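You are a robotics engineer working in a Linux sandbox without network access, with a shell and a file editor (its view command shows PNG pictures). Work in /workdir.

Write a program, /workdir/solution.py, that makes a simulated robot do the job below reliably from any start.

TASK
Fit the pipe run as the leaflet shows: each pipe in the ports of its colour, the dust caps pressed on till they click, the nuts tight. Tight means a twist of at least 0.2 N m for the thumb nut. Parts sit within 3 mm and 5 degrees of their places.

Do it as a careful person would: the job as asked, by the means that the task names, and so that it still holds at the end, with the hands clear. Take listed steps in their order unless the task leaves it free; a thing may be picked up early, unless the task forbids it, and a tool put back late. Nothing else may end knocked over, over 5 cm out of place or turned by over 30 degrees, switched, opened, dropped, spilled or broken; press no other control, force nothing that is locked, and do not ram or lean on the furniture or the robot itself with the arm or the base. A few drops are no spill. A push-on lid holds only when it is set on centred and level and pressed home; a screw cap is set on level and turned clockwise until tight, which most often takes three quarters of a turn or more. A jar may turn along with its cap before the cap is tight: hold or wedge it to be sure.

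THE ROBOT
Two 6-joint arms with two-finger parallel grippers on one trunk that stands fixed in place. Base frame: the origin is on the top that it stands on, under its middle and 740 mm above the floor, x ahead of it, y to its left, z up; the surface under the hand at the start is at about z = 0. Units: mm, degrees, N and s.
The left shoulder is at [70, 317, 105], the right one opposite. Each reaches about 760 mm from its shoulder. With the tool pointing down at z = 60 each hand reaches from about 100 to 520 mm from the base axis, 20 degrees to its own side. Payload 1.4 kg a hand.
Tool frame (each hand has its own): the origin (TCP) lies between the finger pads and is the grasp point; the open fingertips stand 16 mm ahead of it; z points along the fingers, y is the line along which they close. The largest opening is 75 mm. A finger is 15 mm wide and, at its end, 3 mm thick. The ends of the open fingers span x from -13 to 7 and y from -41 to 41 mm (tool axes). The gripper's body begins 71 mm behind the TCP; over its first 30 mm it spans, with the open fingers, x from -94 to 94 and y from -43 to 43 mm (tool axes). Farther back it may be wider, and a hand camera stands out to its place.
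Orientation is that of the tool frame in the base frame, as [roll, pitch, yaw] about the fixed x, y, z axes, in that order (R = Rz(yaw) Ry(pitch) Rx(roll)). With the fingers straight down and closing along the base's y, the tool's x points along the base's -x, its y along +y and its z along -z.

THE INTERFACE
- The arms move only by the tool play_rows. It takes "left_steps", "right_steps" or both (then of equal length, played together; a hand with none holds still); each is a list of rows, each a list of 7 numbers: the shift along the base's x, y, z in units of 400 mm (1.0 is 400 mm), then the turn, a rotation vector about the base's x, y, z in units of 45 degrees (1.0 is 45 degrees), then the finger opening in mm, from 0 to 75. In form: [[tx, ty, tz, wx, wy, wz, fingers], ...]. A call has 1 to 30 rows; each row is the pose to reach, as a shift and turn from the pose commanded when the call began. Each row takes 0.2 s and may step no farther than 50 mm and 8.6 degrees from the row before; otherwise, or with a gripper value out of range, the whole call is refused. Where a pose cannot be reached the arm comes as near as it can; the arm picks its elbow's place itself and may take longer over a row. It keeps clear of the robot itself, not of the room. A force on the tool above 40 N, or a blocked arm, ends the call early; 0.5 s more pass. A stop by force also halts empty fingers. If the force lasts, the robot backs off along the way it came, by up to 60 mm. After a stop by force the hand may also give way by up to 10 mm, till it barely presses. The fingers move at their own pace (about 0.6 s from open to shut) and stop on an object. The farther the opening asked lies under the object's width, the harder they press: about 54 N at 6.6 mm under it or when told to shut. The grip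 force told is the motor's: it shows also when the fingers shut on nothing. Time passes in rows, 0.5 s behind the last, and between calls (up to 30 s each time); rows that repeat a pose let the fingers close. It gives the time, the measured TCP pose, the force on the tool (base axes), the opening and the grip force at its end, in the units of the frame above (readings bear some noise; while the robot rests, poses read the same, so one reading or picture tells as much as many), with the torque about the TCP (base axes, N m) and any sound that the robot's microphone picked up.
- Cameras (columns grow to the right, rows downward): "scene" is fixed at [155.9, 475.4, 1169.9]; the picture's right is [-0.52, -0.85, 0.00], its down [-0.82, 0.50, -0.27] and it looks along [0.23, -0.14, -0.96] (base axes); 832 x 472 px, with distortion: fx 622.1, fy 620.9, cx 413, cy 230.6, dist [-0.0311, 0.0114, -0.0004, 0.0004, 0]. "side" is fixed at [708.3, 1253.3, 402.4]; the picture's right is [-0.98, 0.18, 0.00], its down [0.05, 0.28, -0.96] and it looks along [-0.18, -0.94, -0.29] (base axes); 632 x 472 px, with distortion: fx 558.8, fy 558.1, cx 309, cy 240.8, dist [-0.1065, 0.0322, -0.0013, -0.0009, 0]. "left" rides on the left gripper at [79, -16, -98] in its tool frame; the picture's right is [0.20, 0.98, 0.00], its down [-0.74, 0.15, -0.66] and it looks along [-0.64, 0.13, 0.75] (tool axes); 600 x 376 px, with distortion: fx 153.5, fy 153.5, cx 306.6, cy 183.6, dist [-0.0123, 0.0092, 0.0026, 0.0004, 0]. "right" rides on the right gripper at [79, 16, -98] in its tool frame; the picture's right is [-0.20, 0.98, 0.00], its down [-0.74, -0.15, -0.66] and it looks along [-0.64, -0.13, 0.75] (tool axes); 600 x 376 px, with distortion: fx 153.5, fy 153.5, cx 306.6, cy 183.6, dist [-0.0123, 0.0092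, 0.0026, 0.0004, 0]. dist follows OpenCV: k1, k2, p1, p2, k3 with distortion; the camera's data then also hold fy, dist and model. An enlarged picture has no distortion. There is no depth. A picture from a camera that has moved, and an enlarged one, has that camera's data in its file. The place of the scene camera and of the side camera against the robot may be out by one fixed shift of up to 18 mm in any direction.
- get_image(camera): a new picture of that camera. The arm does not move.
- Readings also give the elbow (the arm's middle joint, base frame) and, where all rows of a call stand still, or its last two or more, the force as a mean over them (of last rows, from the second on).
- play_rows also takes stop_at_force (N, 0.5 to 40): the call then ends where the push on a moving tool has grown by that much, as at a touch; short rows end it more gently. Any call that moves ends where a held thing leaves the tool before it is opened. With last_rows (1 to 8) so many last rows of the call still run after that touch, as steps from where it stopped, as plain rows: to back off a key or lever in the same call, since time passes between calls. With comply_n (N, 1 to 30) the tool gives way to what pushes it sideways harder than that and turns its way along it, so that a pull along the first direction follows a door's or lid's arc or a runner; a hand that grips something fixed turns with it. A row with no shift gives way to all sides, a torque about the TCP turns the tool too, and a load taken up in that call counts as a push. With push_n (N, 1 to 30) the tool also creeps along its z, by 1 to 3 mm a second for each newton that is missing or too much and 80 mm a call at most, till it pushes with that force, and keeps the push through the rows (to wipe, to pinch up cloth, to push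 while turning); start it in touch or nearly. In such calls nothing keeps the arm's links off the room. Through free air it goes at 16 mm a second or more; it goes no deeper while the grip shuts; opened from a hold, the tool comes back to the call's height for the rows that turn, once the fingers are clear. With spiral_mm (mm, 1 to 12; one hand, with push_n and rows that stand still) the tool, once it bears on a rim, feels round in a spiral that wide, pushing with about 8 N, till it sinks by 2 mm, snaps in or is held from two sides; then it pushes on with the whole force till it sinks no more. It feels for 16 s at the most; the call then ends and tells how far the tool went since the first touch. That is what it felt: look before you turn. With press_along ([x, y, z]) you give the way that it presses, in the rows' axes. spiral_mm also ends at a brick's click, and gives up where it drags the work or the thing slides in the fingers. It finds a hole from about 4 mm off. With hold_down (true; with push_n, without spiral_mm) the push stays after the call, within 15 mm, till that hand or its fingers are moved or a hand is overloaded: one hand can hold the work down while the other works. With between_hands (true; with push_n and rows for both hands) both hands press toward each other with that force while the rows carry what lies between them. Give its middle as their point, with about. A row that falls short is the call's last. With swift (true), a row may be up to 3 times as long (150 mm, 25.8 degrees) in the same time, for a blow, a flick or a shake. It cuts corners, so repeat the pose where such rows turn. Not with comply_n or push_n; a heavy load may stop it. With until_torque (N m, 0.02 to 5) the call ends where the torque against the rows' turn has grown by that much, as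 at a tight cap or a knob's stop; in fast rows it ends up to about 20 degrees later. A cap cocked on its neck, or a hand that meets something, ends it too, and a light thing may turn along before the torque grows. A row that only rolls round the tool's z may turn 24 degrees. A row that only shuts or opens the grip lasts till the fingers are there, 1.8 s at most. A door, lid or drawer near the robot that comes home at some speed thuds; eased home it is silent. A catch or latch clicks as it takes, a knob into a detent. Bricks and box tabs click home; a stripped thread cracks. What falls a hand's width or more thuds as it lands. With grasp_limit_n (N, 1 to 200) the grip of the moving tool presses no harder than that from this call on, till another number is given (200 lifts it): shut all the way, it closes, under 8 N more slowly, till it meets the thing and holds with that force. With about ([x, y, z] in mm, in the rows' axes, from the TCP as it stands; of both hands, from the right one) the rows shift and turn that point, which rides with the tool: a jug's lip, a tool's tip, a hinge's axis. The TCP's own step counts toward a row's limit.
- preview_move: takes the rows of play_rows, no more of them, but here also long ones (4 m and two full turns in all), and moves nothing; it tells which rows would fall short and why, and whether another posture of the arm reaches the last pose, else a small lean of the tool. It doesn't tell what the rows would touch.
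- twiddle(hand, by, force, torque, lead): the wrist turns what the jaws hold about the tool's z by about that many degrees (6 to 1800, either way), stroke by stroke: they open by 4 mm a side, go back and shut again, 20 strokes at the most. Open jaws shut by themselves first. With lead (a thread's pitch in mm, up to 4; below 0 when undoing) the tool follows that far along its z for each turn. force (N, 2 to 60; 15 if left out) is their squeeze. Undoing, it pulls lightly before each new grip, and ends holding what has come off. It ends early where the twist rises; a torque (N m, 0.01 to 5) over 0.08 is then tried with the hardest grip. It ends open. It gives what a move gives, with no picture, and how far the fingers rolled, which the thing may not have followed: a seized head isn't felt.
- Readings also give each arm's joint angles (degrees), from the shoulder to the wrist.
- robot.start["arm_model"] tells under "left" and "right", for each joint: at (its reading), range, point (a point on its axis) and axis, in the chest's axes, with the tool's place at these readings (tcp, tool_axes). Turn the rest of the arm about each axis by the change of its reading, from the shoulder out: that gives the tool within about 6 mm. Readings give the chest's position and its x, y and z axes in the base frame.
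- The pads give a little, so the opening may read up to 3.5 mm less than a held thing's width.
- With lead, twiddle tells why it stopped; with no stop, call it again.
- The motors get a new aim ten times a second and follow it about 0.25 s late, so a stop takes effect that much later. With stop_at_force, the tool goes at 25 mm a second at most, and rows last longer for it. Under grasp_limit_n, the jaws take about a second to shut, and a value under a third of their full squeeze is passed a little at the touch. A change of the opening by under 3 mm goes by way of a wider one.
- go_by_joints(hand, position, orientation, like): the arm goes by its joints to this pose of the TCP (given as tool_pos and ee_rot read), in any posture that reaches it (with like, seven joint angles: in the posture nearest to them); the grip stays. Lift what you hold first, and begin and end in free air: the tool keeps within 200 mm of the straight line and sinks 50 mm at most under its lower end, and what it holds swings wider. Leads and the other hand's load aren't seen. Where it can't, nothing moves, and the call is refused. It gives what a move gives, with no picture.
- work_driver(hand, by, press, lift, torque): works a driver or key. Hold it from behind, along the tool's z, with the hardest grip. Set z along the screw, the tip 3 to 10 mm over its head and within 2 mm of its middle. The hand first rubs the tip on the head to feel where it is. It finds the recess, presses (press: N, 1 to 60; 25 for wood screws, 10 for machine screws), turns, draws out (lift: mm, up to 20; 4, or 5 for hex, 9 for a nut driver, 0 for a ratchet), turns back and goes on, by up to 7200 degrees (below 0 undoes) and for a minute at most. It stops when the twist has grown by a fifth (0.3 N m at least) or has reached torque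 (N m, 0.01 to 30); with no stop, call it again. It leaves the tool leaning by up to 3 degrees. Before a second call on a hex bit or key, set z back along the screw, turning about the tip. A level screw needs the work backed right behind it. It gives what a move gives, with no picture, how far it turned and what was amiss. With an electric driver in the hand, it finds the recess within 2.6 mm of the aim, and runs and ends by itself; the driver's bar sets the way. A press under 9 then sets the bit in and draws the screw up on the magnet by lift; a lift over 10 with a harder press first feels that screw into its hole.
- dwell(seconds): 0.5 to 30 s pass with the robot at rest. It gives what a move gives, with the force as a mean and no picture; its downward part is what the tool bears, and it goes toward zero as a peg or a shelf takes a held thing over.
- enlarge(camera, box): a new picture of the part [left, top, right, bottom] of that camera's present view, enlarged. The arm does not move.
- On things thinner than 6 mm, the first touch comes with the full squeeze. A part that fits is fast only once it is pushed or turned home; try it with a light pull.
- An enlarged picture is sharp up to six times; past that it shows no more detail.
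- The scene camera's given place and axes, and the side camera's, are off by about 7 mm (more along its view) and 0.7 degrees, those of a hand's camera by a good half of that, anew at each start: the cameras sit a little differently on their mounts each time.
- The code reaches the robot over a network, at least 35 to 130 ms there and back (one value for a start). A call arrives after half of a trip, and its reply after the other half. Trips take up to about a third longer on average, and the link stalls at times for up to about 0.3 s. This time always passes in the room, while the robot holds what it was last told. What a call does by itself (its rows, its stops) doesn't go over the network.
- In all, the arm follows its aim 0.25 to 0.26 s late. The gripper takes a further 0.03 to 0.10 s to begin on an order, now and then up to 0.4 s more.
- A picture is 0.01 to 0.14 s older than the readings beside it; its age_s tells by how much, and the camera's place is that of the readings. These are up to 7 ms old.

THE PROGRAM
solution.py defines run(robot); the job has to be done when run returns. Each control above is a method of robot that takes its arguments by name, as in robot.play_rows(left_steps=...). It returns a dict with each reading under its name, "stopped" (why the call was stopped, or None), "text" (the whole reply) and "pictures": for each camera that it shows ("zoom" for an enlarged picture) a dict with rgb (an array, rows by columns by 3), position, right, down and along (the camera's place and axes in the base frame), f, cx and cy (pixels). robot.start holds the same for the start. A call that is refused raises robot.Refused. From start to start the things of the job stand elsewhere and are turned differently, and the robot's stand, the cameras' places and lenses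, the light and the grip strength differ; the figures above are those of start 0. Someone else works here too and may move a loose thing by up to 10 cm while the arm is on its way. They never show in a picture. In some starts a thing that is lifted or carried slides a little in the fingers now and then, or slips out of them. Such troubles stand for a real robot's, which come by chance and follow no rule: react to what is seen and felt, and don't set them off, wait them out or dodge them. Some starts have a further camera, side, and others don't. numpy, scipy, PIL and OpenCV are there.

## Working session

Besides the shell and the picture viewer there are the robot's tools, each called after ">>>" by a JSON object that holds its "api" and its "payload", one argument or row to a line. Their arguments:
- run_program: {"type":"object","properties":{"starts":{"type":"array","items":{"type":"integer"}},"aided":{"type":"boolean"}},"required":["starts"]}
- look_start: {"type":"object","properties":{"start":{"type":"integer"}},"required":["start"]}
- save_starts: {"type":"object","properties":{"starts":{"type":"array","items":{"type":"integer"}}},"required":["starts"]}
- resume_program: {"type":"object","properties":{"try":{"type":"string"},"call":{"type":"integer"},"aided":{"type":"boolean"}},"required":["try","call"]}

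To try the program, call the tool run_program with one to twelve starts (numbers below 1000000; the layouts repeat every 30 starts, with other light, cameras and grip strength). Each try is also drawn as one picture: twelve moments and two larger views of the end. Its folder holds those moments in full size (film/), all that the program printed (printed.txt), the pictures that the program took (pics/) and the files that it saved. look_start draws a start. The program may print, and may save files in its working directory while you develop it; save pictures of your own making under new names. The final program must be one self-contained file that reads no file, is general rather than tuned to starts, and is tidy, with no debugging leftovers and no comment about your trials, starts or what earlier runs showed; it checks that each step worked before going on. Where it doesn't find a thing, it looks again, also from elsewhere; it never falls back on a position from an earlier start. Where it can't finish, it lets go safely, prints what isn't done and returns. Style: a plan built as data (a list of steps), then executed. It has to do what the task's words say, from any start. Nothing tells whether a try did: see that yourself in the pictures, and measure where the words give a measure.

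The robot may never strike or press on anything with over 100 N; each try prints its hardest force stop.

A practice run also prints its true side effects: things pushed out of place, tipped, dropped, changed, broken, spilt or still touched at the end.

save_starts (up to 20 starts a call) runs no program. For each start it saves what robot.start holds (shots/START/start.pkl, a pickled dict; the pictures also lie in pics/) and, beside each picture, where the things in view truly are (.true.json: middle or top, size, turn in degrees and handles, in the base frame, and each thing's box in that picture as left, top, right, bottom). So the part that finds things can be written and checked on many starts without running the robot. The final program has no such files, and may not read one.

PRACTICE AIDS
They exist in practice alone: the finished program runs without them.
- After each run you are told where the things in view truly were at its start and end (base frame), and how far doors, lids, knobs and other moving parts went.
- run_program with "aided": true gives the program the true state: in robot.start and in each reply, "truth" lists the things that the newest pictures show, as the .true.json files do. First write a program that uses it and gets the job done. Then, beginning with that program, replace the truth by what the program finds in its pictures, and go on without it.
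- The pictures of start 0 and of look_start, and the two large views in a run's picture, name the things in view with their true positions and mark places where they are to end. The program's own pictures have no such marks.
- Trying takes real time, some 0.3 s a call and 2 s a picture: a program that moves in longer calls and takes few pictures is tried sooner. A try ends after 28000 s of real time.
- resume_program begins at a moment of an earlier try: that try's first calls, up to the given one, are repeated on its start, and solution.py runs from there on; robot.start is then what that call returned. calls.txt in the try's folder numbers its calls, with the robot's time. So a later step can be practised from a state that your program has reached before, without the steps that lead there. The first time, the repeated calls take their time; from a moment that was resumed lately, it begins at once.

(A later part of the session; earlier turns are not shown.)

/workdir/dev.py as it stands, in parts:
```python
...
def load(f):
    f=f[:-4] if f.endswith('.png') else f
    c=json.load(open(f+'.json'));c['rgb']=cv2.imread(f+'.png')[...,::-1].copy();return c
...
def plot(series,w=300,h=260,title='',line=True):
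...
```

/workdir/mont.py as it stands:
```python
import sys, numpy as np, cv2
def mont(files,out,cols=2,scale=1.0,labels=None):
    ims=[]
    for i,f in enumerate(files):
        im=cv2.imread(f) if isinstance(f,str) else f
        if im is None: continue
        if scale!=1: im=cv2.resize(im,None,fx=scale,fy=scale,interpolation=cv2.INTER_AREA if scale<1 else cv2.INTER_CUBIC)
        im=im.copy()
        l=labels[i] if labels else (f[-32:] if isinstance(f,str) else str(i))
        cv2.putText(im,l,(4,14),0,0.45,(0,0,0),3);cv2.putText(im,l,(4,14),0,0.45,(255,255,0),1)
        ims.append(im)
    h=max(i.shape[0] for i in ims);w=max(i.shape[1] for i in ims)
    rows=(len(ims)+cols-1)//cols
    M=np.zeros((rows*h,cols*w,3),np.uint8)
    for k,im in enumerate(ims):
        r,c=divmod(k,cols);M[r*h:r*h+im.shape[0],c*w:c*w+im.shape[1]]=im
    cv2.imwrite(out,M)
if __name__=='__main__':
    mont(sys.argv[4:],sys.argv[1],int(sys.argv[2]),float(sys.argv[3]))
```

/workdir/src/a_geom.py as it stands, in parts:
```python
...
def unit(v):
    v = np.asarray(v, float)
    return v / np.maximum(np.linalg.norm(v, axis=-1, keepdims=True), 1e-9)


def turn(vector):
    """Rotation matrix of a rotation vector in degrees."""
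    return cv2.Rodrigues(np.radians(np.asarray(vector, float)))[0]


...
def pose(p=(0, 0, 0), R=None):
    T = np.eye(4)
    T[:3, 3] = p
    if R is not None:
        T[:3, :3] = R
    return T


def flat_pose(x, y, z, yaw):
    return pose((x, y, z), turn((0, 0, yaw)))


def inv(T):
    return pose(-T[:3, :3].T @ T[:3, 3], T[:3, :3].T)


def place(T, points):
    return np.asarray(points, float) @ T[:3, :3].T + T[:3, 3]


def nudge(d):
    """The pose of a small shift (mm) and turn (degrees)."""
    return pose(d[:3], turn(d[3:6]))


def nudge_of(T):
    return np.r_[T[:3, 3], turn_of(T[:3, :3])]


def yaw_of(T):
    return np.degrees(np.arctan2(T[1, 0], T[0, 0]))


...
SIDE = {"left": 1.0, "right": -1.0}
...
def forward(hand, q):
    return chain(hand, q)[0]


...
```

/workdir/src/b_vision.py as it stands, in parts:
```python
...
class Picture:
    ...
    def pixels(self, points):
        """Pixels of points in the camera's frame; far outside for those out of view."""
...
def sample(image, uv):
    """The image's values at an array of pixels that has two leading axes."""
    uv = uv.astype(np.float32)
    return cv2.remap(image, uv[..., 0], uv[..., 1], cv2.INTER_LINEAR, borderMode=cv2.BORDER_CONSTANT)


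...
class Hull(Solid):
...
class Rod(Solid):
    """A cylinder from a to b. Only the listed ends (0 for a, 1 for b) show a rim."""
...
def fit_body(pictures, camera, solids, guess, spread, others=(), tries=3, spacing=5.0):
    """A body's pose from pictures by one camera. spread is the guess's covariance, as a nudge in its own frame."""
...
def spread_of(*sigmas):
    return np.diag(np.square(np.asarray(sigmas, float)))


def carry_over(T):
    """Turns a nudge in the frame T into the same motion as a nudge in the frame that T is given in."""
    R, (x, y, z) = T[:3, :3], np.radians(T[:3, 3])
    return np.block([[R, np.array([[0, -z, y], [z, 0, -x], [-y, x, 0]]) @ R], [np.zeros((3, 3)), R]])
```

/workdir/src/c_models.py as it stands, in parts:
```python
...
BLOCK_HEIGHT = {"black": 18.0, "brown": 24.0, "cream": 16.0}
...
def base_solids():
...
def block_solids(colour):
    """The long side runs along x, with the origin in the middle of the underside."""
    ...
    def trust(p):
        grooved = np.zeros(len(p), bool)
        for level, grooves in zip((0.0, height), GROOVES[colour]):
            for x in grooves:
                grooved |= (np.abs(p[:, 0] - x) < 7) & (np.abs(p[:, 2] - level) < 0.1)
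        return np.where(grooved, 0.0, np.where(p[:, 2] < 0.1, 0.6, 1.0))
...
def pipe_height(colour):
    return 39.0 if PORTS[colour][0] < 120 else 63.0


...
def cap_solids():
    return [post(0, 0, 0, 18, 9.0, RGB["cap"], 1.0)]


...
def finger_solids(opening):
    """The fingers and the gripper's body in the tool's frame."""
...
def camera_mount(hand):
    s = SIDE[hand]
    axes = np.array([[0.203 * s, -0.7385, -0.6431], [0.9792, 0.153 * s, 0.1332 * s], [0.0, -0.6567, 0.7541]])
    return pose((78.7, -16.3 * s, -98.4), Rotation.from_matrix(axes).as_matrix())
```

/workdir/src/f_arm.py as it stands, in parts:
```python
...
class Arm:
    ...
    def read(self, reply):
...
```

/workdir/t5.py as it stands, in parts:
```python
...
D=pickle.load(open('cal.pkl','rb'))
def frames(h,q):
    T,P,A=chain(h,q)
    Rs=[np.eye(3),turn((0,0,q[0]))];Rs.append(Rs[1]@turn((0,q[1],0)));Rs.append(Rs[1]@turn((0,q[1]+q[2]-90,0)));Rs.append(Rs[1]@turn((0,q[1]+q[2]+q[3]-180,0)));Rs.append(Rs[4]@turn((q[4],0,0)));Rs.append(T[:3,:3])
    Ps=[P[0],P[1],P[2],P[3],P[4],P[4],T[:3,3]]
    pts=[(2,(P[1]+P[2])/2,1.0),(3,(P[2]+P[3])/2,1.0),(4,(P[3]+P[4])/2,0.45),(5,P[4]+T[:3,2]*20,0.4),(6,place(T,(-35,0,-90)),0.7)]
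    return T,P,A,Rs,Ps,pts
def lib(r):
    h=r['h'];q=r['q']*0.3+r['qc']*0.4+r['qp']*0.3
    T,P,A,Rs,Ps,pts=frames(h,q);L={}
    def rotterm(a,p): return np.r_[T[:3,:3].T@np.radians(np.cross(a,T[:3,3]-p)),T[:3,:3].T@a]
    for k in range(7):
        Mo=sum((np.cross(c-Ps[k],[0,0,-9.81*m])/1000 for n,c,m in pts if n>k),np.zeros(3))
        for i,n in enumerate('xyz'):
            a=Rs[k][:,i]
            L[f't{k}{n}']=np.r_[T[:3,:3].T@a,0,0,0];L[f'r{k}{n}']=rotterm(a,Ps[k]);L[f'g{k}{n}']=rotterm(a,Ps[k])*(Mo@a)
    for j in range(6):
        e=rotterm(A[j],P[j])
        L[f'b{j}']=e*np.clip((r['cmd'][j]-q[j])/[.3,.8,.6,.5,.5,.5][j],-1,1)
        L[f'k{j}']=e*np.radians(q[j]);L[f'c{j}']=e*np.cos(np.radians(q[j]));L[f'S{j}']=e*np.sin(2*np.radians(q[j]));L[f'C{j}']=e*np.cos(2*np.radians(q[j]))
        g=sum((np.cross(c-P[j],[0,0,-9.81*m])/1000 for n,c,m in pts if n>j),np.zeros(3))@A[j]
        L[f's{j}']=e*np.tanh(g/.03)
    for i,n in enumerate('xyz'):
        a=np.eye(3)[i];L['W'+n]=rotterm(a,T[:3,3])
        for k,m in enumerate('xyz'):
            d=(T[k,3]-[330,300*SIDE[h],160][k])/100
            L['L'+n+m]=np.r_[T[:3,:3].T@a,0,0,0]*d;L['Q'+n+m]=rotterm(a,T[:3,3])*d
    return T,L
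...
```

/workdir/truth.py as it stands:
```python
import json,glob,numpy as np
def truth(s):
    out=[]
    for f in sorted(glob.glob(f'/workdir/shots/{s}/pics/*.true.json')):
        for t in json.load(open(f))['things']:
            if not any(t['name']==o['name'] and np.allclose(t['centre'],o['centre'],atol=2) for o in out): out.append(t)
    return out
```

View /workdir/runs/008_start0/film.png

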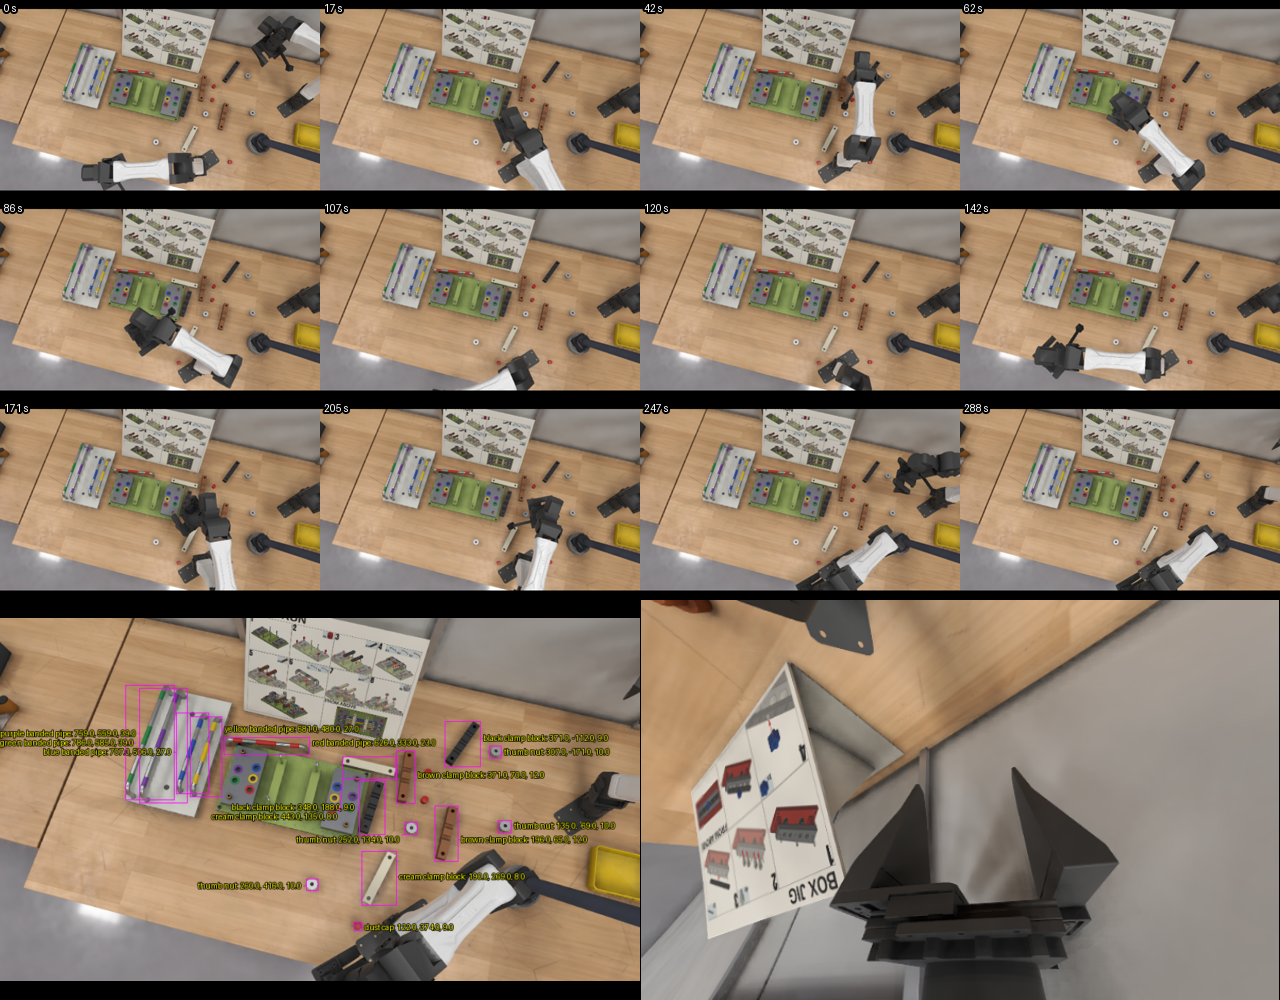

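View /workdir/v/s1.png

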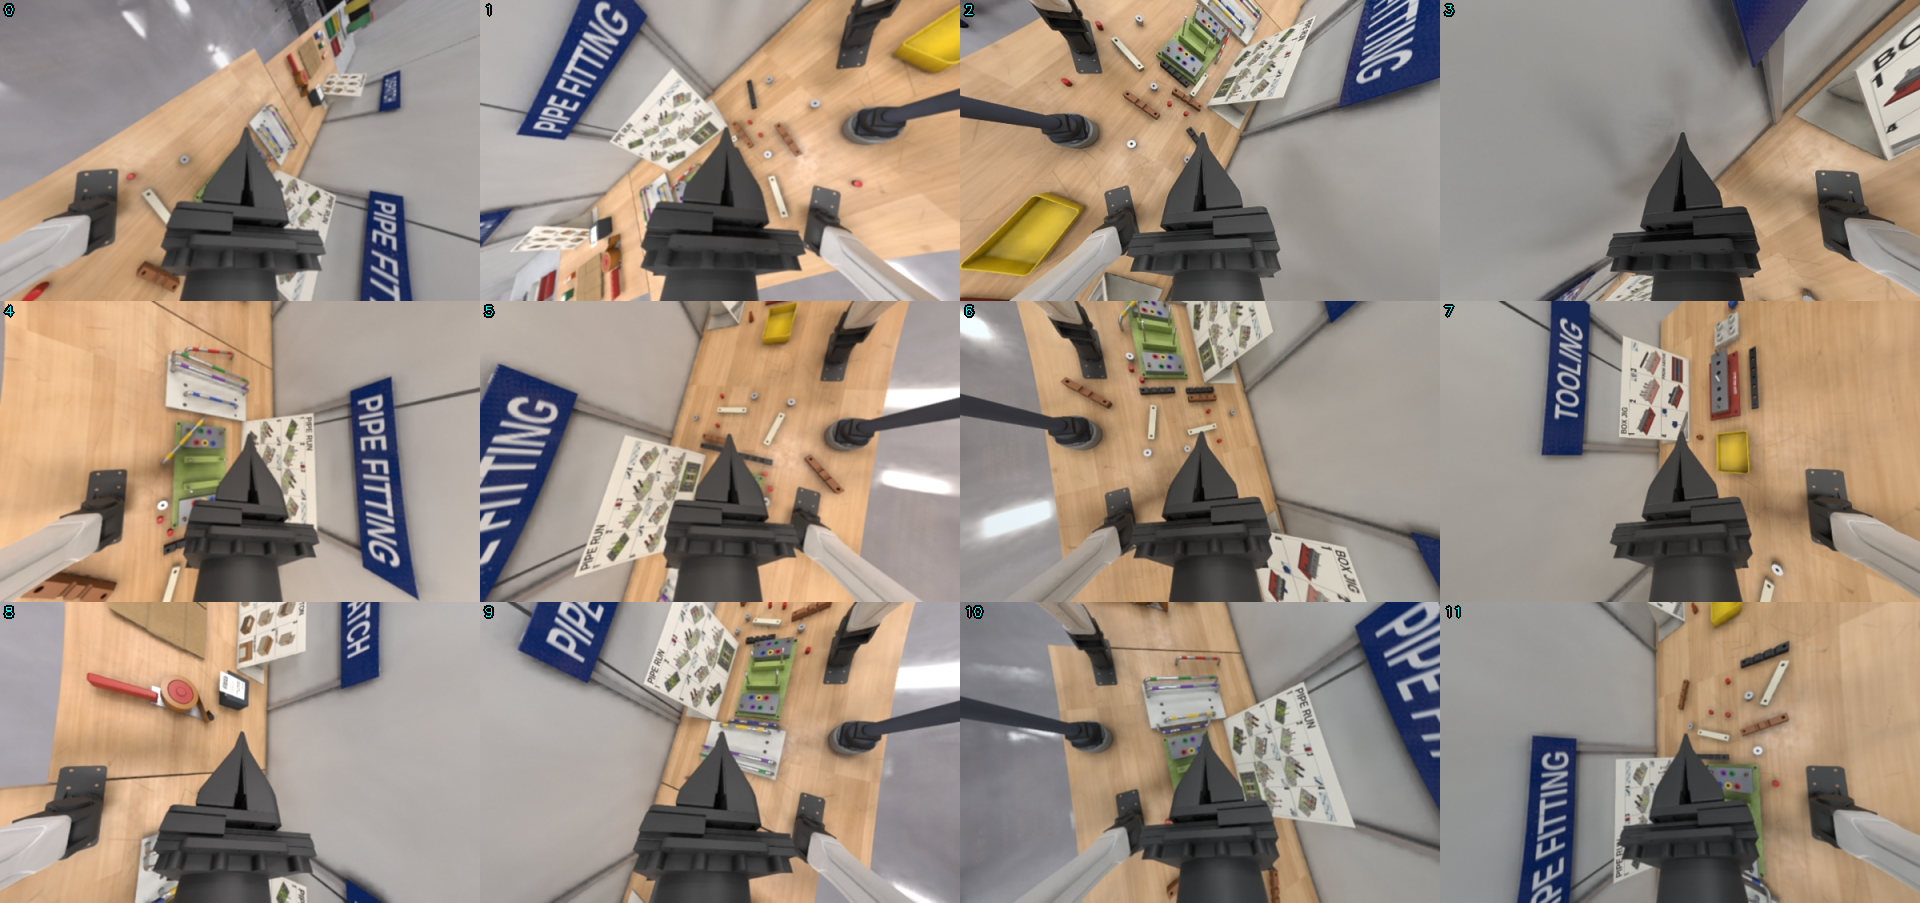

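```bash
cd /workdir
cat >> dev.py <<'E'
def LOG(s,run='008'):
    L=pickle.load(open(f'/workdir/runs/{run}_start{s}/log.pkl','rb'))
    for l in L:
        for d in l['pics']: d['rgb']=cv2.imdecode(d['rgb'],1)
    return L
E
python3 - <<'E'
from dev import *
for s in (0,2,11,13,18):
    L=LOG(s)
    for l in [l for l in L if l['tag']=='survey'][1:3]:
        f=l['pics'][0]['rgb'].astype(float)
        print(s,l['h'],[np.round(l['pics'][k+1]['rgb'].mean((0,1))/f[y:y+188,x:x+300].mean((0,1)),2) for k,(x,y) in enumerate([(0,0),(300,0),(0,188),(300,188)])])
R=[];S=[]
for s in (0,2,11,13,18):
    L=LOG(s)
    for h in SIDE:
        r=[l for l in L if l['h']==h and l['tag']=='rand']
        way=np.array([np.sign(l['aim']-l['goal']) for l in r]);lag=np.array([l['aim']-l['q'] for l in r])
        m=np.array([[np.median(lag[way[:,j]==w,j]) for j in range(6)] for w in (1,-1)])
        res=np.array([l['q']-l['goal'] for l in r])
        print(s,h,'fric',(m[0]-m[1])/2,'bias',(m[0]+m[1])/2,'sd',(lag-np.where(way>0,m[0],m[1])).std(0))
    S+=[[np.linalg.norm((forward(l['h'],l['q'])-forward(l['h'],l['goal']))[:3,3]),l['i'],*(l['q']-l['goal'])] for l in L if l['tag']=='settle']
S=np.array(S)
for i in range(4): print(i,np.percentile(S[S[:,1]==i,0],[25,50,75,95]),S[S[:,1]==i,2:].std(0))
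E
```

```text
0 left [array([1.03, 1.02, 1.01]), array([1.  , 1.  , 1.02]), array([0.94, 0.94, 0.94]), array([0.93, 0.94, 0.94])]
0 right [array([1.04, 1.05, 1.06]), array([1.01, 1.  , 0.99]), array([1.  , 1.  , 1.03]), array([0.96, 0.96, 0.96])]
2 left [array([0.97, 0.96, 0.96]), array([1.06, 1.06, 1.06]), array([0.93, 0.93, 0.93]), array([1.03, 1.04, 1.04])]
2 right [array([1.01, 1.01, 1.  ]), array([1.12, 1.11, 1.09]), array([0.98, 0.98, 0.98]), array([1.05, 1.06, 1.05])]
11 left [array([1.12, 1.11, 1.09]), array([1.12, 1.13, 1.13]), array([1.07, 1.08, 1.08]), array([1.1 , 1.11, 1.11])]
11 right [array([1.2 , 1.2 , 1.21]), array([1.2 , 1.2 , 1.19]), array([1.15, 1.16, 1.16]), array([1.11, 1.11, 1.12])]
13 left [array([1.06, 1.05, 1.04]), array([1.06, 1.07, 1.06]), array([1.03, 1.03, 1.03]), array([0.98, 0.98, 0.98])]
13 right [array([1.13, 1.13, 1.12]), array([1.08, 1.08, 1.07]), array([1.08, 1.08, 1.08]), array([1.01, 1.01, 1.01])]
18 left [array([1.15, 1.15, 1.14]), array([1.07, 1.08, 1.08]), array([1.03, 1.02, 1.02]), array([1.03, 1.04, 1.04])]
18 right [array([1.1, 1.1, 1.1]), array([1.02, 1.01, 1.  ]), array([1.11, 1.12, 1.12]), array([1.16, 1.16, 1.16])]
0 left fric [0.51 0.59 0.99 0.89 0.94 0.78] bias [-0.03  0.05 -0.05 -0.05  0.04  0.  ] sd [0.28 0.28 0.42 0.26 0.3  0.3 ]
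0 right fric [0.36 0.53 0.86 0.94 0.91 0.96] bias [-0.06  0.2  -0.15 -0.23 -0.06  0.01] sd [0.24 0.28 0.37 0.36 0.21 0.16]
2 left fric [0.37 0.79 1.05 0.74 0.8  0.84] bias [ 0.09  0.08 -0.26 -0.01  0.01 -0.09] sd [0.24 0.32 0.39 0.39 0.22 0.35]
2 right fric [0.36 0.73 0.93 0.7  0.83 0.92] bias [-0.1   0.01 -0.18 -0.02  0.01  0.02] sd [0.18 0.31 0.28 0.21 0.22 0.29]
11 left fric [0.26 0.72 1.07 0.79 0.76 0.92] bias [ 0.06  0.17 -0.17 -0.07  0.01 -0.08] sd [0.21 0.28 0.31 0.27 0.25 0.26]
11 right fric [0.45 0.78 1.03 0.9  0.77 0.86] bias [-0.04  0.02 -0.15 -0.02  0.   -0.02] sd [0.19 0.32 0.37 0.31 0.24 0.27]
13 left fric [0.38 0.73 0.92 0.88 0.94 1.1 ] bias [ 0.01  0.08 -0.15 -0.01  0.01 -0.05] sd [0.19 0.32 0.31 0.24 0.27 0.24]
13 right fric [0.34 0.73 0.99 0.71 0.94 0.97] bias [-0.09  0.07 -0.24 -0.02  0.03  0.08] sd [0.16 0.21 0.17 0.2  0.21 0.2 ]
18 left fric [0.32 0.74 1.02 0.83 0.91 0.94] bias [ 0.12  0.15 -0.18 -0.05 -0.06 -0.1 ] sd [0.19 0.27 0.19 0.2  0.26 0.38]
18 right fric [0.39 0.71 0.96 0.71 0.85 0.8 ] bias [ 0.    0.04 -0.18 -0.04  0.01 -0.04] sd [0.14 0.27 0.22 0.26 0.24 0.2 ]
0 [1.03 1.38 2.38 3.87] [0.15 0.19 0.31 0.22 0.2  0.26]
1 [0.87 1.41 1.94 3.05] [0.14 0.18 0.2  0.17 0.13 0.17]
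2 [0.75 1.15 1.69 2.51] [0.15 0.19 0.19 0.15 0.13 0.15]
3 [0.68 0.98 1.46 2.82] [0.13 0.2  0.17 0.13 0.08 0.12]
```

```bash
cd /workdir && python3 - <<'E'
from dev import *
L=LOG(13)
n=0
for i,l in enumerate(L):
    if l['tag']=='settle' and l['i']==0 and n<7:
        n+=1;g=l['goal']
        for j in (0,1,2,4):
            print(n,j,' | '.join(f"{m['aim'][j]-g[j]:5.2f} {m['q'][j]-g[j]:5.2f}" for m in L[i-1:i+4]))
# pooled: change of q against (new aim - old q)
D=[]
for s in (0,2,11,13,18):
    L=LOG(s)
    D+=[(l['aim']-p['q'],l['q']-p['q'],p['aim']-p['q']) for p,l in zip(L,L[1:]) if l['tag']=='settle']
D=np.array(D)
mont([plot([(D[:,0,j],D[:,1,j])],500,330,f'j{j}',False) for j in range(6)],'v/p.png',3)
E
```

```text
1 0  0.21 -0.14 |  0.35  0.01 |  0.25  0.00 |  0.17 -0.03 |  0.11  0.01
1 1  0.54  0.22 | -0.80  0.11 | -0.91  0.09 | -0.99 -0.22 |  0.80  0.07
1 2 -0.81 -0.07 |  0.56 -0.10 |  0.66 -0.09 |  0.76  0.06 | -0.56  0.09
1 4 -0.89  0.05 | -0.94 -0.17 |  0.44  0.11 | -0.44  0.06 | -0.50  0.04
2 0 -0.24 -0.34 |  0.30  0.02 |  0.22 -0.06 |  0.27  0.02 |  0.20  0.04
2 1  0.88  0.14 | -0.80  0.10 | -0.90  0.15 | -1.05  0.05 | -1.11  0.01
2 2 -0.61  0.03 | -0.42 -0.03 | -0.30 -0.08 |  0.56 -0.05 |  0.61  0.01
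2 4 -0.42  0.12 | -0.54  0.01 | -0.38  0.02 | -0.26 -0.01 | -0.18 -0.02
3 0 -0.48 -0.01 | -0.34 -0.08 |  0.30  0.23 | -0.30 -0.04 |  0.30  0.18
3 1 -0.14  0.18 | -0.80 -0.23 |  0.80 -0.06 |  0.86  0.34 | -0.80 -0.06
3 2 -1.42 -0.13 |  0.56 -0.09 |  0.65  0.10 | -0.56  0.09 | -0.65  0.01
3 4  1.18  0.00 |  0.83  0.46 | -0.44  0.11 | -0.55 -0.08 |  0.44  0.01
4 0  0.12 -0.00 |  0.09 -0.09 |  0.30 -0.03 |  0.20 -0.07 |  0.28  0.07
4 1 -1.15 -0.41 |  0.80 -0.07 |  0.87  0.17 | -0.80 -0.24 |  0.80  0.33
4 2 -0.40  0.26 | -0.66  0.29 | -0.95  0.07 | -1.01 -0.10 |  0.56 -0.03
4 4  0.43  0.00 |  0.30 -0.03 |  0.20 -0.01 |  0.14  0.01 |  0.10  0.01
5 0  0.71  0.17 | -0.30 -0.14 |  0.30  0.16 | -0.30 -0.16 |  0.30  0.05
5 1  0.87 -0.03 |  0.60 -0.01 |  0.41 -0.10 |  0.52 -0.02 |  0.35  0.01
5 2 -1.39 -0.10 |  0.56 -0.05 |  0.61  0.35 | -0.56  0.21 | -0.77  0.15
5 4  0.69 -0.06 |  0.75  0.13 | -0.44 -0.05 |  0.44  0.09 | -0.44  0.02
6 0  0.24 -0.01 |  0.17  0.09 | -0.30 -0.12 |  0.30  0.11 | -0.30 -0.20
6 1  0.48  0.14 | -0.80  0.08 | -0.88  0.02 | -0.61 -0.01 | -0.43  0.06
6 2 -1.31 -0.38 |  0.56 -0.33 |  0.89  0.11 | -0.56  0.10 | -0.66  0.06
6 4 -0.46  0.00 | -0.32 -0.05 |  0.44  0.03 |  0.32  0.02 |  0.23  0.02
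7 0 -0.15 -0.15 |  0.30  0.16 | -0.30 -0.15 |  0.30  0.14 | -0.30 -0.14
7 1  1.72 -0.04 |  1.76  0.45 | -0.80  0.34 | -1.14  0.24 | -1.38 -0.53
7 2 -2.47 -0.05 |  0.56  0.44 | -0.56  0.37 | -0.93 -0.00 | -0.65 -0.02
7 4 -0.85  0.08 | -0.93 -0.30 |  0.44 -0.08 |  0.52  0.11 | -0.44 -0.08
```

View /workdir/v/p.png

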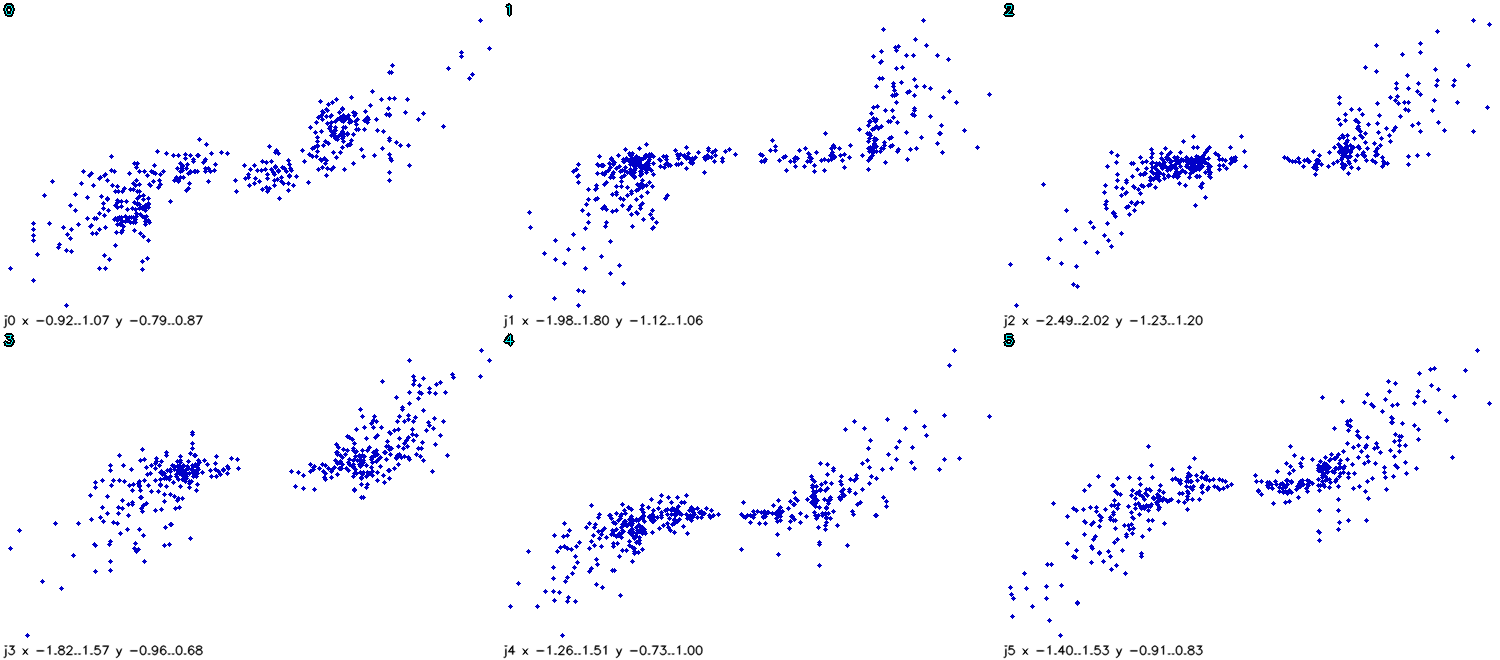

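```bash
cd /workdir
cat >> dev.py <<'E'
from truth import truth
def true_things(s):
    out=[]
    for t in truth(s):
        n=t['name'].split();c=t['centre'];yaw=t['yaw']+(90 if t['size'][1]>t['size'][0]+5 else 0)
        if 'pipe' in n: out.append((n[0],flat_pose(c[0],c[1],t['foot_top_z'][0]+pipe_height(n[0]),yaw),t['tilt']))
        else: out.append((n[0] if 'block' in n else n[1],flat_pose(c[0],c[1],0,yaw),t['tilt']))
    return out
def true_base(s):
    G=[T for n,T,_ in true_things(s) if n=='green'][0]
    return G@flat_pose(-38,-394,-G[2,3],-90)
E
cat > t7.py <<'E'
from dev import *
def moved(s,T):
    tr=lambda p,s=s:s.trust(place(inv(T),p))
    return Hull(place(T,s.corners),s.colour,tr) if isinstance(s,Hull) else Rod(place(T,s.a),place(T,s.b),s.radius,s.colour,tr,s.rims)
out={}
for s in map(int,sys.argv[1:]):
    L=LOG(s);F=true_base(s);B=base_solids();blocks=[(block_solids(n),T) for n,T,_ in true_things(s) if n in BLOCK_HEIGHT]
    parts=[moved(x,T) for S,T in blocks for x in S]+[moved(x,T) for n,T,_ in true_things(s) if n=='cap' for x in cap_solids()]
    R=[l for l in L if l['tag'] in('rand','survey')]
    for rnd in range(2):
        scene=parts+[moved(x,F) for x in B];dF=[]
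        for l in R:
            p=Picture(l['pics'][0]);T=forward(l['h'],l['q'])
            P=[p] if l['tag']=='rand' else [Picture(d) for d in l['pics'][1:3]]
            if rnd==0 or l['fit'].support<.4:
                good=[m for m in R if m['h']==l['h'] and 'fit' in m and m['fit'].support>.45 and m['fit'].count>150]
                D=nudge(np.median([m['d'] for m in good],0)) if len(good)>2 else np.eye(4)
                T=T@D;sp=spread_of(4,4,4,1.2,1.2,1.2) if len(good)>2 else spread_of(6,6,6,3,3,3)
            else: T=l['cam']@inv(camera_mount(l['h']));sp=spread_of(2,2,2,.6,.6,.6)
            cam=T@camera_mount(l['h']);A=carry_over(T)
            l['fit']=f=fit_body(P,cam,scene,np.eye(4),A@sp@A.T,[(finger_solids(l['width']),T)],tries=2)
            l['cam']=inv(f.pose)@cam;l['d']=nudge_of(inv(forward(l['h'],l['q']))@l['cam']@inv(camera_mount(l['h'])))
            A=carry_over(l['cam']@inv(camera_mount(l['h'])));l['info']=A.T@f.info@A
            if rnd==0 and f.support>.4:
                o=[(finger_solids(l['width']),T)]
                a=fit_body(P,l['cam'],B,F,spread_of(2,2,2,.5,.5,.5),o,tries=1)
                if a.count>150 and a.support>.5:
                    cam=F@inv(a.pose)@l['cam'];b=fit_body(P,cam,[moved(x,inv(F)) for x in parts],F,spread_of(3,3,.1,.02,.02,.5),o,tries=1)
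                    if b.count>50 and b.support>.5: dF.append(nudge_of(inv(b.pose)@F))
        if dF: d=np.median(dF,0);print(s,len(dF),d,np.std(dF,0));F=F@nudge(d*[1,1,0,0,0,1])
    print(s,F[:3,3],yaw_of(F),sum(l['fit'].support>.45 and l['fit'].count>100 for l in R),len(R))
    pickle.dump([dict(h=l['h'],q=l['q'],aim=l['aim'],way=np.sign(l['aim']-l.get('goal',l['q'])),cam=l['cam'],info=l['info'],sup=l['fit'].support,n=l['fit'].count) for l in R],open(f'cal2_{s}.pkl','wb'))
E
(OMP_NUM_THREADS=1 python3 t7.py 0 2 11 & OMP_NUM_THREADS=1 python3 t7.py 13 18; wait)
```

```text
13 12 [-3.21  3.07  0.02 -0.   -0.    0.03] [0.85 1.31 0.03 0.   0.01 0.22]
13 [307.07 178.21   0.  ] -89.97332517286962 47 76
18 16 [-4.07  2.8   0.01  0.   -0.    0.13] [0.81 1.08 0.03 0.   0.01 0.18]
18 [ 306.8  -220.93    0.  ] -89.8738495803815 43 76
0 11 [-3.5   1.8   0.04 -0.   -0.01  0.07] [0.87 1.12 0.03 0.   0.01 0.14]
0 [484.27 334.47   0.  ] -134.93336485778227 32 51
2 18 [-3.78  3.1   0.03 -0.   -0.01  0.07] [0.85 1.13 0.04 0.01 0.01 0.19]
2 [ 307.1  -221.22    0.  ] -89.93122901591869 41 76
11 13 [-4.13  1.76  0.01 -0.   -0.    0.17] [0.94 1.21 0.05 0.   0.01 0.16]
11 [305.76 379.13   0.  ] -89.83228695485043 43 76
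```

```bash
cd /workdir && sed -i 's/flat_pose(-38,-394/flat_pose(-35.5,-390/' dev.py && cat > t8.py <<'E'
from dev import *
src=open('t5.py').read();exec(src[src.index('def frames'):src.index('sets=[]')].replace("q=r['q']*0.3+r['qc']*0.4+r['qp']*0.3","q=r['q']").replace("np.clip((r['cmd'][j]-q[j])/[.3,.8,.6,.5,.5,.5][j],-1,1)","r['way'][j]"))
sets=[]
for s in (0,2,11,13,18):
  for h in SIDE:
    R=[r for r in pickle.load(open(f'cal2_{s}.pkl','rb')) if r['h']==h and r['sup']>.45 and r['n']>100]
    if len(R)<14: continue
    Y=[];X=[];Wt=[]
    for r in R:
        T,L=lib(r);Y.append(nudge_of(inv(T)@r['cam']@inv(camera_mount(h))));X.append(L)
        C=np.linalg.inv(r['info'])+spread_of(.4,.4,.4,.1,.1,.1);Wt.append(np.linalg.inv(np.linalg.cholesky(C)))
    sets.append((np.array(Y),X,np.array(Wt),(s,h[0],len(R))))
print([s[3] for s in sets])
def solve(names):
    out=[];tot=0
    for Y,X,Wt,_ in sets:
        A0=np.array([[x[n] for n in names] for x in X]).transpose(0,2,1);A=Wt@A0;y=np.einsum('nij,nj->ni',Wt,Y);w=np.ones(len(y))
        for it in range(4):
            Aw=(A*w[:,None,None]).reshape(-1,len(names));c=np.linalg.solve(Aw.T@Aw+np.diag([.01 if n[0]=='t' else .1 for n in names]),Aw.T@(y*w[:,None]).ravel());e=((y-A@c)**2).sum(1);w=1/np.sqrt(1+e/10)
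        out.append((c,Y-A0@c));tot+=np.log1p(e/10).mean()*10/6/len(sets)
    return out,tot
names=['t0x','t0y','t0z','r0z','t6x','t6y','t6z','r6x','r6y','r6z','r1y','r2y','r3y','r4x','b0']+sys.argv[1:]
print(solve(names)[1])
for it in range(7):
    alt=sorted((round(float(solve(names+[n])[1]),2),n) for n in sets[0][1][0] if n not in names)[:5]
    names.append(alt[0][1]);o,e=solve(names);print(alt,1.48*np.median(np.abs(np.vstack([k[1] for k in o])),0))
for i,n in enumerate(names): print(n,np.array([k[0][i] for k in o]))
E
OMP_NUM_THREADS=1 python3 t8.py
```

```text
[(0, 'l', 24), (2, 'r', 36), (11, 'l', 31), (13, 'l', 23), (13, 'r', 24), (18, 'r', 35)]
2.012561706180194
[(1.26, 'r0y'), (1.46, 'Wy'), (1.57, 'Qxy'), (1.62, 'g0x'), (1.84, 'Qyx')] [0.87 0.86 0.98 0.28 0.33 0.19]
[(1.18, 'r0x'), (1.19, 'b4'), (1.19, 's4'), (1.2, 'Lzy'), (1.22, 'S4')] [0.89 0.82 0.9  0.28 0.33 0.18]
[(1.1, 'b4'), (1.11, 's4'), (1.13, 'g1x'), (1.14, 'S1'), (1.14, 'S4')] [0.89 0.89 0.9  0.23 0.32 0.18]
[(1.04, 'g1y'), (1.05, 'S1'), (1.05, 'k1'), (1.05, 't1x'), (1.06, 'C1')] [0.96 0.87 0.83 0.22 0.32 0.2 ]
[(1.01, 'Qzy'), (1.01, 'k0'), (1.02, 'C3'), (1.02, 'S0'), (1.02, 'b5')] [0.95 0.86 0.88 0.23 0.31 0.18]
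[(0.99, 'g3y'), (0.99, 'g4y'), (0.99, 's4'), (1.0, 'C3'), (1.0, 'Lyy')] [0.94 0.88 0.82 0.22 0.28 0.17]
[(0.95, 's4'), (0.97, 'Lyy'), (0.97, 'Lzy'), (0.97, 'S4'), (0.97, 'b5')] [0.89 0.87 0.82 0.21 0.27 0.18]
t0x [-10.8   -5.18   4.79   4.45  11.77  15.02]
t0y [-6.31 -1.5  -3.82 -2.2  -4.91 -0.91]
t0z [ 1.59 -0.59 -4.11 -3.9  -4.87 -4.13]
r0z [-0.02  0.01 -0.09 -0.62 -0.27 -0.29]
t6x [-8.13  5.18  3.11  3.3  -2.36  1.92]
t6y [ 4.02  3.44 -3.01  1.24 -3.97 -2.16]
t6z [ 5.28  0.68 -0.81  5.4   4.03  0.11]
r6x [ 0.06 -0.04 -0.06  0.19 -0.01  0.28]
r6y [-0.55 -0.15  0.13 -0.1   0.3   0.21]
r6z [ 4.66  1.59  1.46 -3.97  3.47 -0.52]
r1y [-1.   -0.61  0.27  0.43  0.54 -0.11]
r2y [ 1.16  0.81  0.19 -0.25  0.19  0.6 ]
r3y [-3.63 -2.13  0.79  0.83  2.11  2.89]
r4x [ 0.88 -0.2   0.92  2.41  1.53  0.79]
b0 [-0.17 -0.15 -0.17 -0.18 -0.21 -0.15]
r0y [-0.39 -0.56 -1.35 -1.24 -1.11 -1.09]
r0x [-0.47 -0.01 -0.03 -0.14 -0.22 -0.16]
b4 [-0.13 -0.06 -0.02 -0.08 -0.14 -0.07]
g1y [0.09 0.06 0.05 0.05 0.03 0.06]
Qzy [ 0.04  0.04  0.    0.05 -0.01  0.08]
g3y [0.31 0.23 0.3  0.37 0.14 0.47]
s4 [0.03 0.09 0.13 0.14 0.03 0.16]
```

```bash
cd /workdir
cat > t9.py <<'E'
from dev import *
from scipy.optimize import least_squares
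D=[]
for s in (0,2,11,13,18):
    L=LOG(s)
    for h in SIDE:
        D.append((h,[(Picture(l['pics'][0]),l['width']) for l in L if l['h']==h and l['tag']=='finger']))
print([[w for _,w in d[1]] for d in D[:3]])
ims=[]
for h,P in D[:6]:
    ims+=[(255*(p.rgb[...,::-1]/255.)**.7).astype(np.uint8) for p,w in (P[0],P[2])]
mont(ims,'v/f3.png',4,.75)
E
python3 t9.py
```

```text
[[75.0, 40.0, 20.0, 0.1], [75.0, 39.9, 20.0, 0.2], [74.9, 40.2, 19.8, 0.0]]
```

View /workdir/v/f3.png

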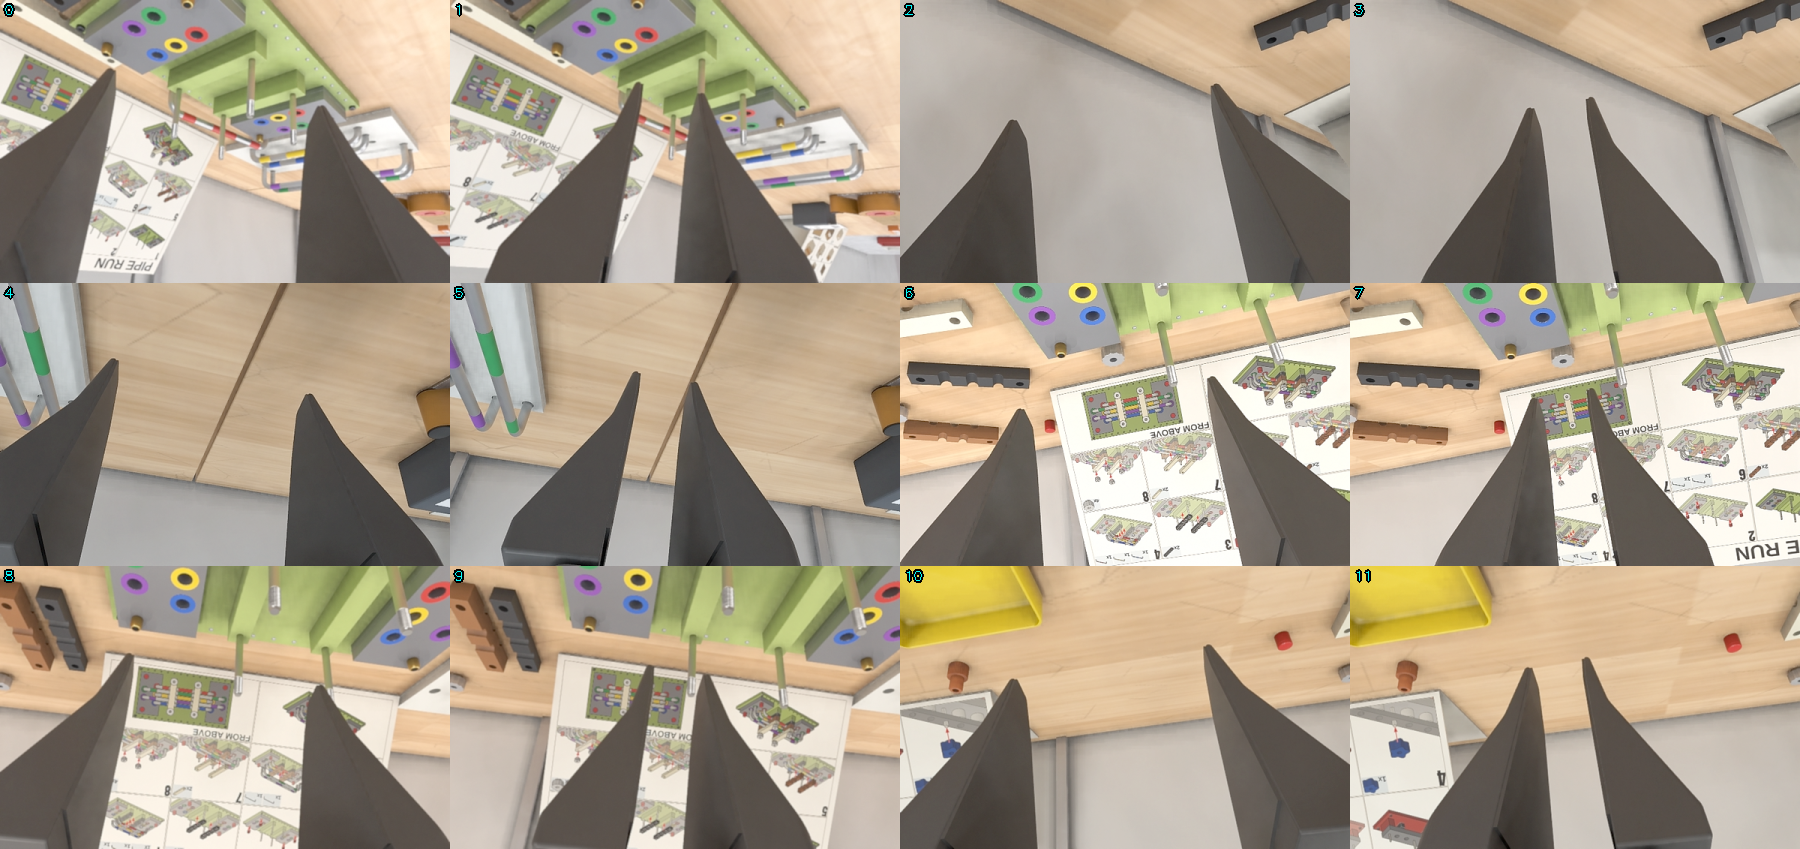

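```bash
cd /workdir && cat > t9.py <<'E'
from dev import *
from scipy.optimize import least_squares
D=[]
for s in (0,2,11,13,18):
    L=LOG(s)
    for h in SIDE:
        V=[]
        for l in L:
            if l['h']==h and l['tag']=='finger':
                p=Picture(l['pics'][0]);g=cv2.GaussianBlur(p.rgb.max(2).astype(np.float32),(0,0),.7)
                m=(g<95).astype(np.uint8);m=cv2.morphologyEx(m,cv2.MORPH_OPEN,np.ones((3,3)));n,lab=cv2.connectedComponents(m)
                m=np.isin(lab,[k for k in np.unique(lab[-1]) if k and (lab==k).sum()>3000]).astype(np.uint8)
                C=np.vstack(cv2.findContours(m,cv2.RETR_EXTERNAL,cv2.CHAIN_APPROX_NONE)[0])[:,0].astype(float);C=C[(C[:,1]<320)&(C[:,0]>6)&(C[:,0]<593)]
                gx,gy=cv2.Sobel(g,5,1,0),cv2.Sobel(g,5,0,1);N=unit(np.c_[sample(gx,C[None])[0],sample(gy,C[None])[0]]);o=np.arange(-3,3.1,.25)
                prof=sample(np.hypot(gx,gy),C[:,None]+N[:,None]*o[:,None])**4;C=C+N*((prof*o).sum(1)/prof.sum(1))[:,None]
                top=C[:,1]<190;V.append((p,l['width'],np.vstack([C[top][::3],C[~top][::8]])))
        D.append((h,V))
def hulls(a,w):
    t0,t1,t2,zk,i0,i1,i2,b0,b1,b2,f0=a
    S=[(16,b0,f0,i0,t0),(14,b0-2,7,i0,t0+(t1-t0)*2/(16-zk)),(zk,b1,7,i1,t1),(-46,b2,7,i2,t2)]
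    return [np.array([(x,s*(y+w/2),z) for z,xb,xf,yi,yo in sec for x,y in ((xb,yi),(xf,yi),(xf,yo),(xb,yo))]) for s in(-1,1) for sec in (S[:3],S[2:])]
def sd(poly,P):
    H=ConvexHull(poly).equations;return (P@H[:,:2].T+H[:,2]).max(1)
def res(a,m,h,V):
    Mi=inv(pose(m[:3])@camera_mount(h)@pose(R=turn(m[3:])))
    return np.concatenate([np.min([sd(p.pixels(place(Mi,H)),C) for H in hulls(a,w)],0) for p,w,C in V]+[m[:3]/4,m[3:]/.3])
a=np.array([2,6.5,24,-10,0,1,2.3,-5,-24,-58,6.]);Ms=np.zeros((10,6))
for i,d in enumerate(D): Ms[i]=least_squares(lambda m:res(a,m,*d),Ms[i],loss='soft_l1',f_scale=3).x
ln=[len(res(a,m,*d)) for m,d in zip(Ms,D)];sp=np.zeros((sum(ln),71));sp[:,:11]=1;k=0
for i,n in enumerate(ln): sp[k:k+n,11+6*i:17+6*i]=1;k+=n
r=least_squares(lambda x:np.concatenate([res(x[:11],m,*d) for m,d in zip(x[11:].reshape(-1,6),D)]),np.r_[a,Ms.ravel()],jac_sparsity=sp,loss='cauchy',f_scale=.7,max_nfev=40,x_scale='jac')
print(r.x[:11],np.median(np.abs(r.fun)));print(r.x[11:].reshape(-1,6));pickle.dump(r.x,open('finger.pkl','wb'))
E
OMP_NUM_THREADS=1 timeout 500 python3 t9.py
```

```text
[  1.72   6.87  23.69  -9.62  -0.12   0.58   3.14  -5.25 -27.27 -52.58   5.37] 1.2778123982541558
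[[ -1.53   1.07  12.69  -3.99  -0.42  -0.45]
 [  1.57   0.99   9.94  -1.78   0.44   0.38]
 [ -3.12  12.14  -4.38   2.86  -3.8    0.17]
 [  9.41   3.43   9.57  -3.4   -0.25   0.4 ]
 [  8.24  -4.55   5.95  -3.28  -0.32   0.08]
 [  3.86   2.9    5.19  -2.67   0.41   0.25]
 [  8.97   4.79  12.6   -4.04  -0.78  -0.58]
 [  1.23  -3.55  10.72  -2.33  -0.65   0.54]
 [ 27.07  19.36  51.81 -30.85 -10.36  -1.67]
 [ 35.25  -0.29  88.78 -51.77   7.58   6.58]]
```

```bash
cd /workdir && python3 - <<'E'
s=open('t9.py').read()
s=s.replace("m=(g<95)","m=(g<min(135,np.percentile(g[330:],25)*1.3+22))")
s=s.replace("t0,t1,t2,zk,i0,i1,i2,b0,b1,b2,f0=a","t0,t1,t2,zk,i0,i1,i2,b0,b1,b2,f0,f1,f2,j2=a").replace("(zk,b1,7,i1,t1),(-46,b2,7,i2,t2)]","(zk,b1,f1,i1,t1),(-46,b2,f2,i2,t2)]")
s=s.replace("((xb,yi),(xf,yi)","((xb,yi+j2*(xf-xb)/60),(xf,yi)")
s=s.replace("[m[:3]/4,m[3:]/.3]","[m[:3]/8,np.repeat(m[3:]/.6,30)]").replace("-58,6.]","-58,6.,7,7,0]").replace("71))","74))").replace(":11]",":14]").replace("11+6*i:17+6*i","14+6*i:20+6*i").replace("[11:]","[14:]")
s+='''
a=r.x[:14];ims=[]
for (h,V),m in list(zip(D,r.x[14:].reshape(-1,6)))[1:9:3]:
  for p,w,C in (V[0],V[2]):
    im=cv2.resize((255*(p.rgb[...,::-1]/255.)**.7).astype(np.uint8),None,fx=1.5,fy=1.5);Mi=inv(pose(m[:3])@camera_mount(h)@pose(R=turn(m[3:])))
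    for H in hulls(a,w): cv2.polylines(im,[cv2.convexHull(((p.pixels(place(Mi,H))+.5)*1.5*16-8).astype(np.int32))],True,(255,0,255),1,cv2.LINE_AA,4)
    for c in C: cv2.circle(im,tuple(((c+.5)*1.5-.5).round().astype(int)),1,(0,255,0),-1)
    ims.append(im[100:])
mont(ims,'v/f4.png',2)
'''
open('t9.py','w').write(s)
E
OMP_NUM_THREADS=1 timeout 500 python3 t9.py
```

```text
[  1.97   6.69  23.51  -9.64  -0.12   0.71   3.19  -5.01 -27.41 -54.     6.08   7.32   6.64  -0.18] 0.7979530632192677
[[ -3.11   0.99  11.39  -2.82  -0.18  -0.29]
 [  0.59   1.3    9.16  -1.03   0.18   0.14]
 [  3.02   1.25   3.74  -2.04  -0.01  -0.23]
 [  8.89   2.52   6.9   -2.34   0.1    0.2 ]
 [  6.86  -4.57   4.47  -2.28  -0.17   0.13]
 [  2.62   2.97   4.34  -1.88   0.24   0.12]
 [  6.68   4.25  10.18  -2.34  -0.28  -0.4 ]
 [  0.23  -4.09   9.54  -1.48  -0.54   0.32]
 [  5.41   6.32  16.53  -6.66  -1.44  -0.6 ]
 [ 33.08   2.71  49.46 -30.95   3.04   3.63]]
```

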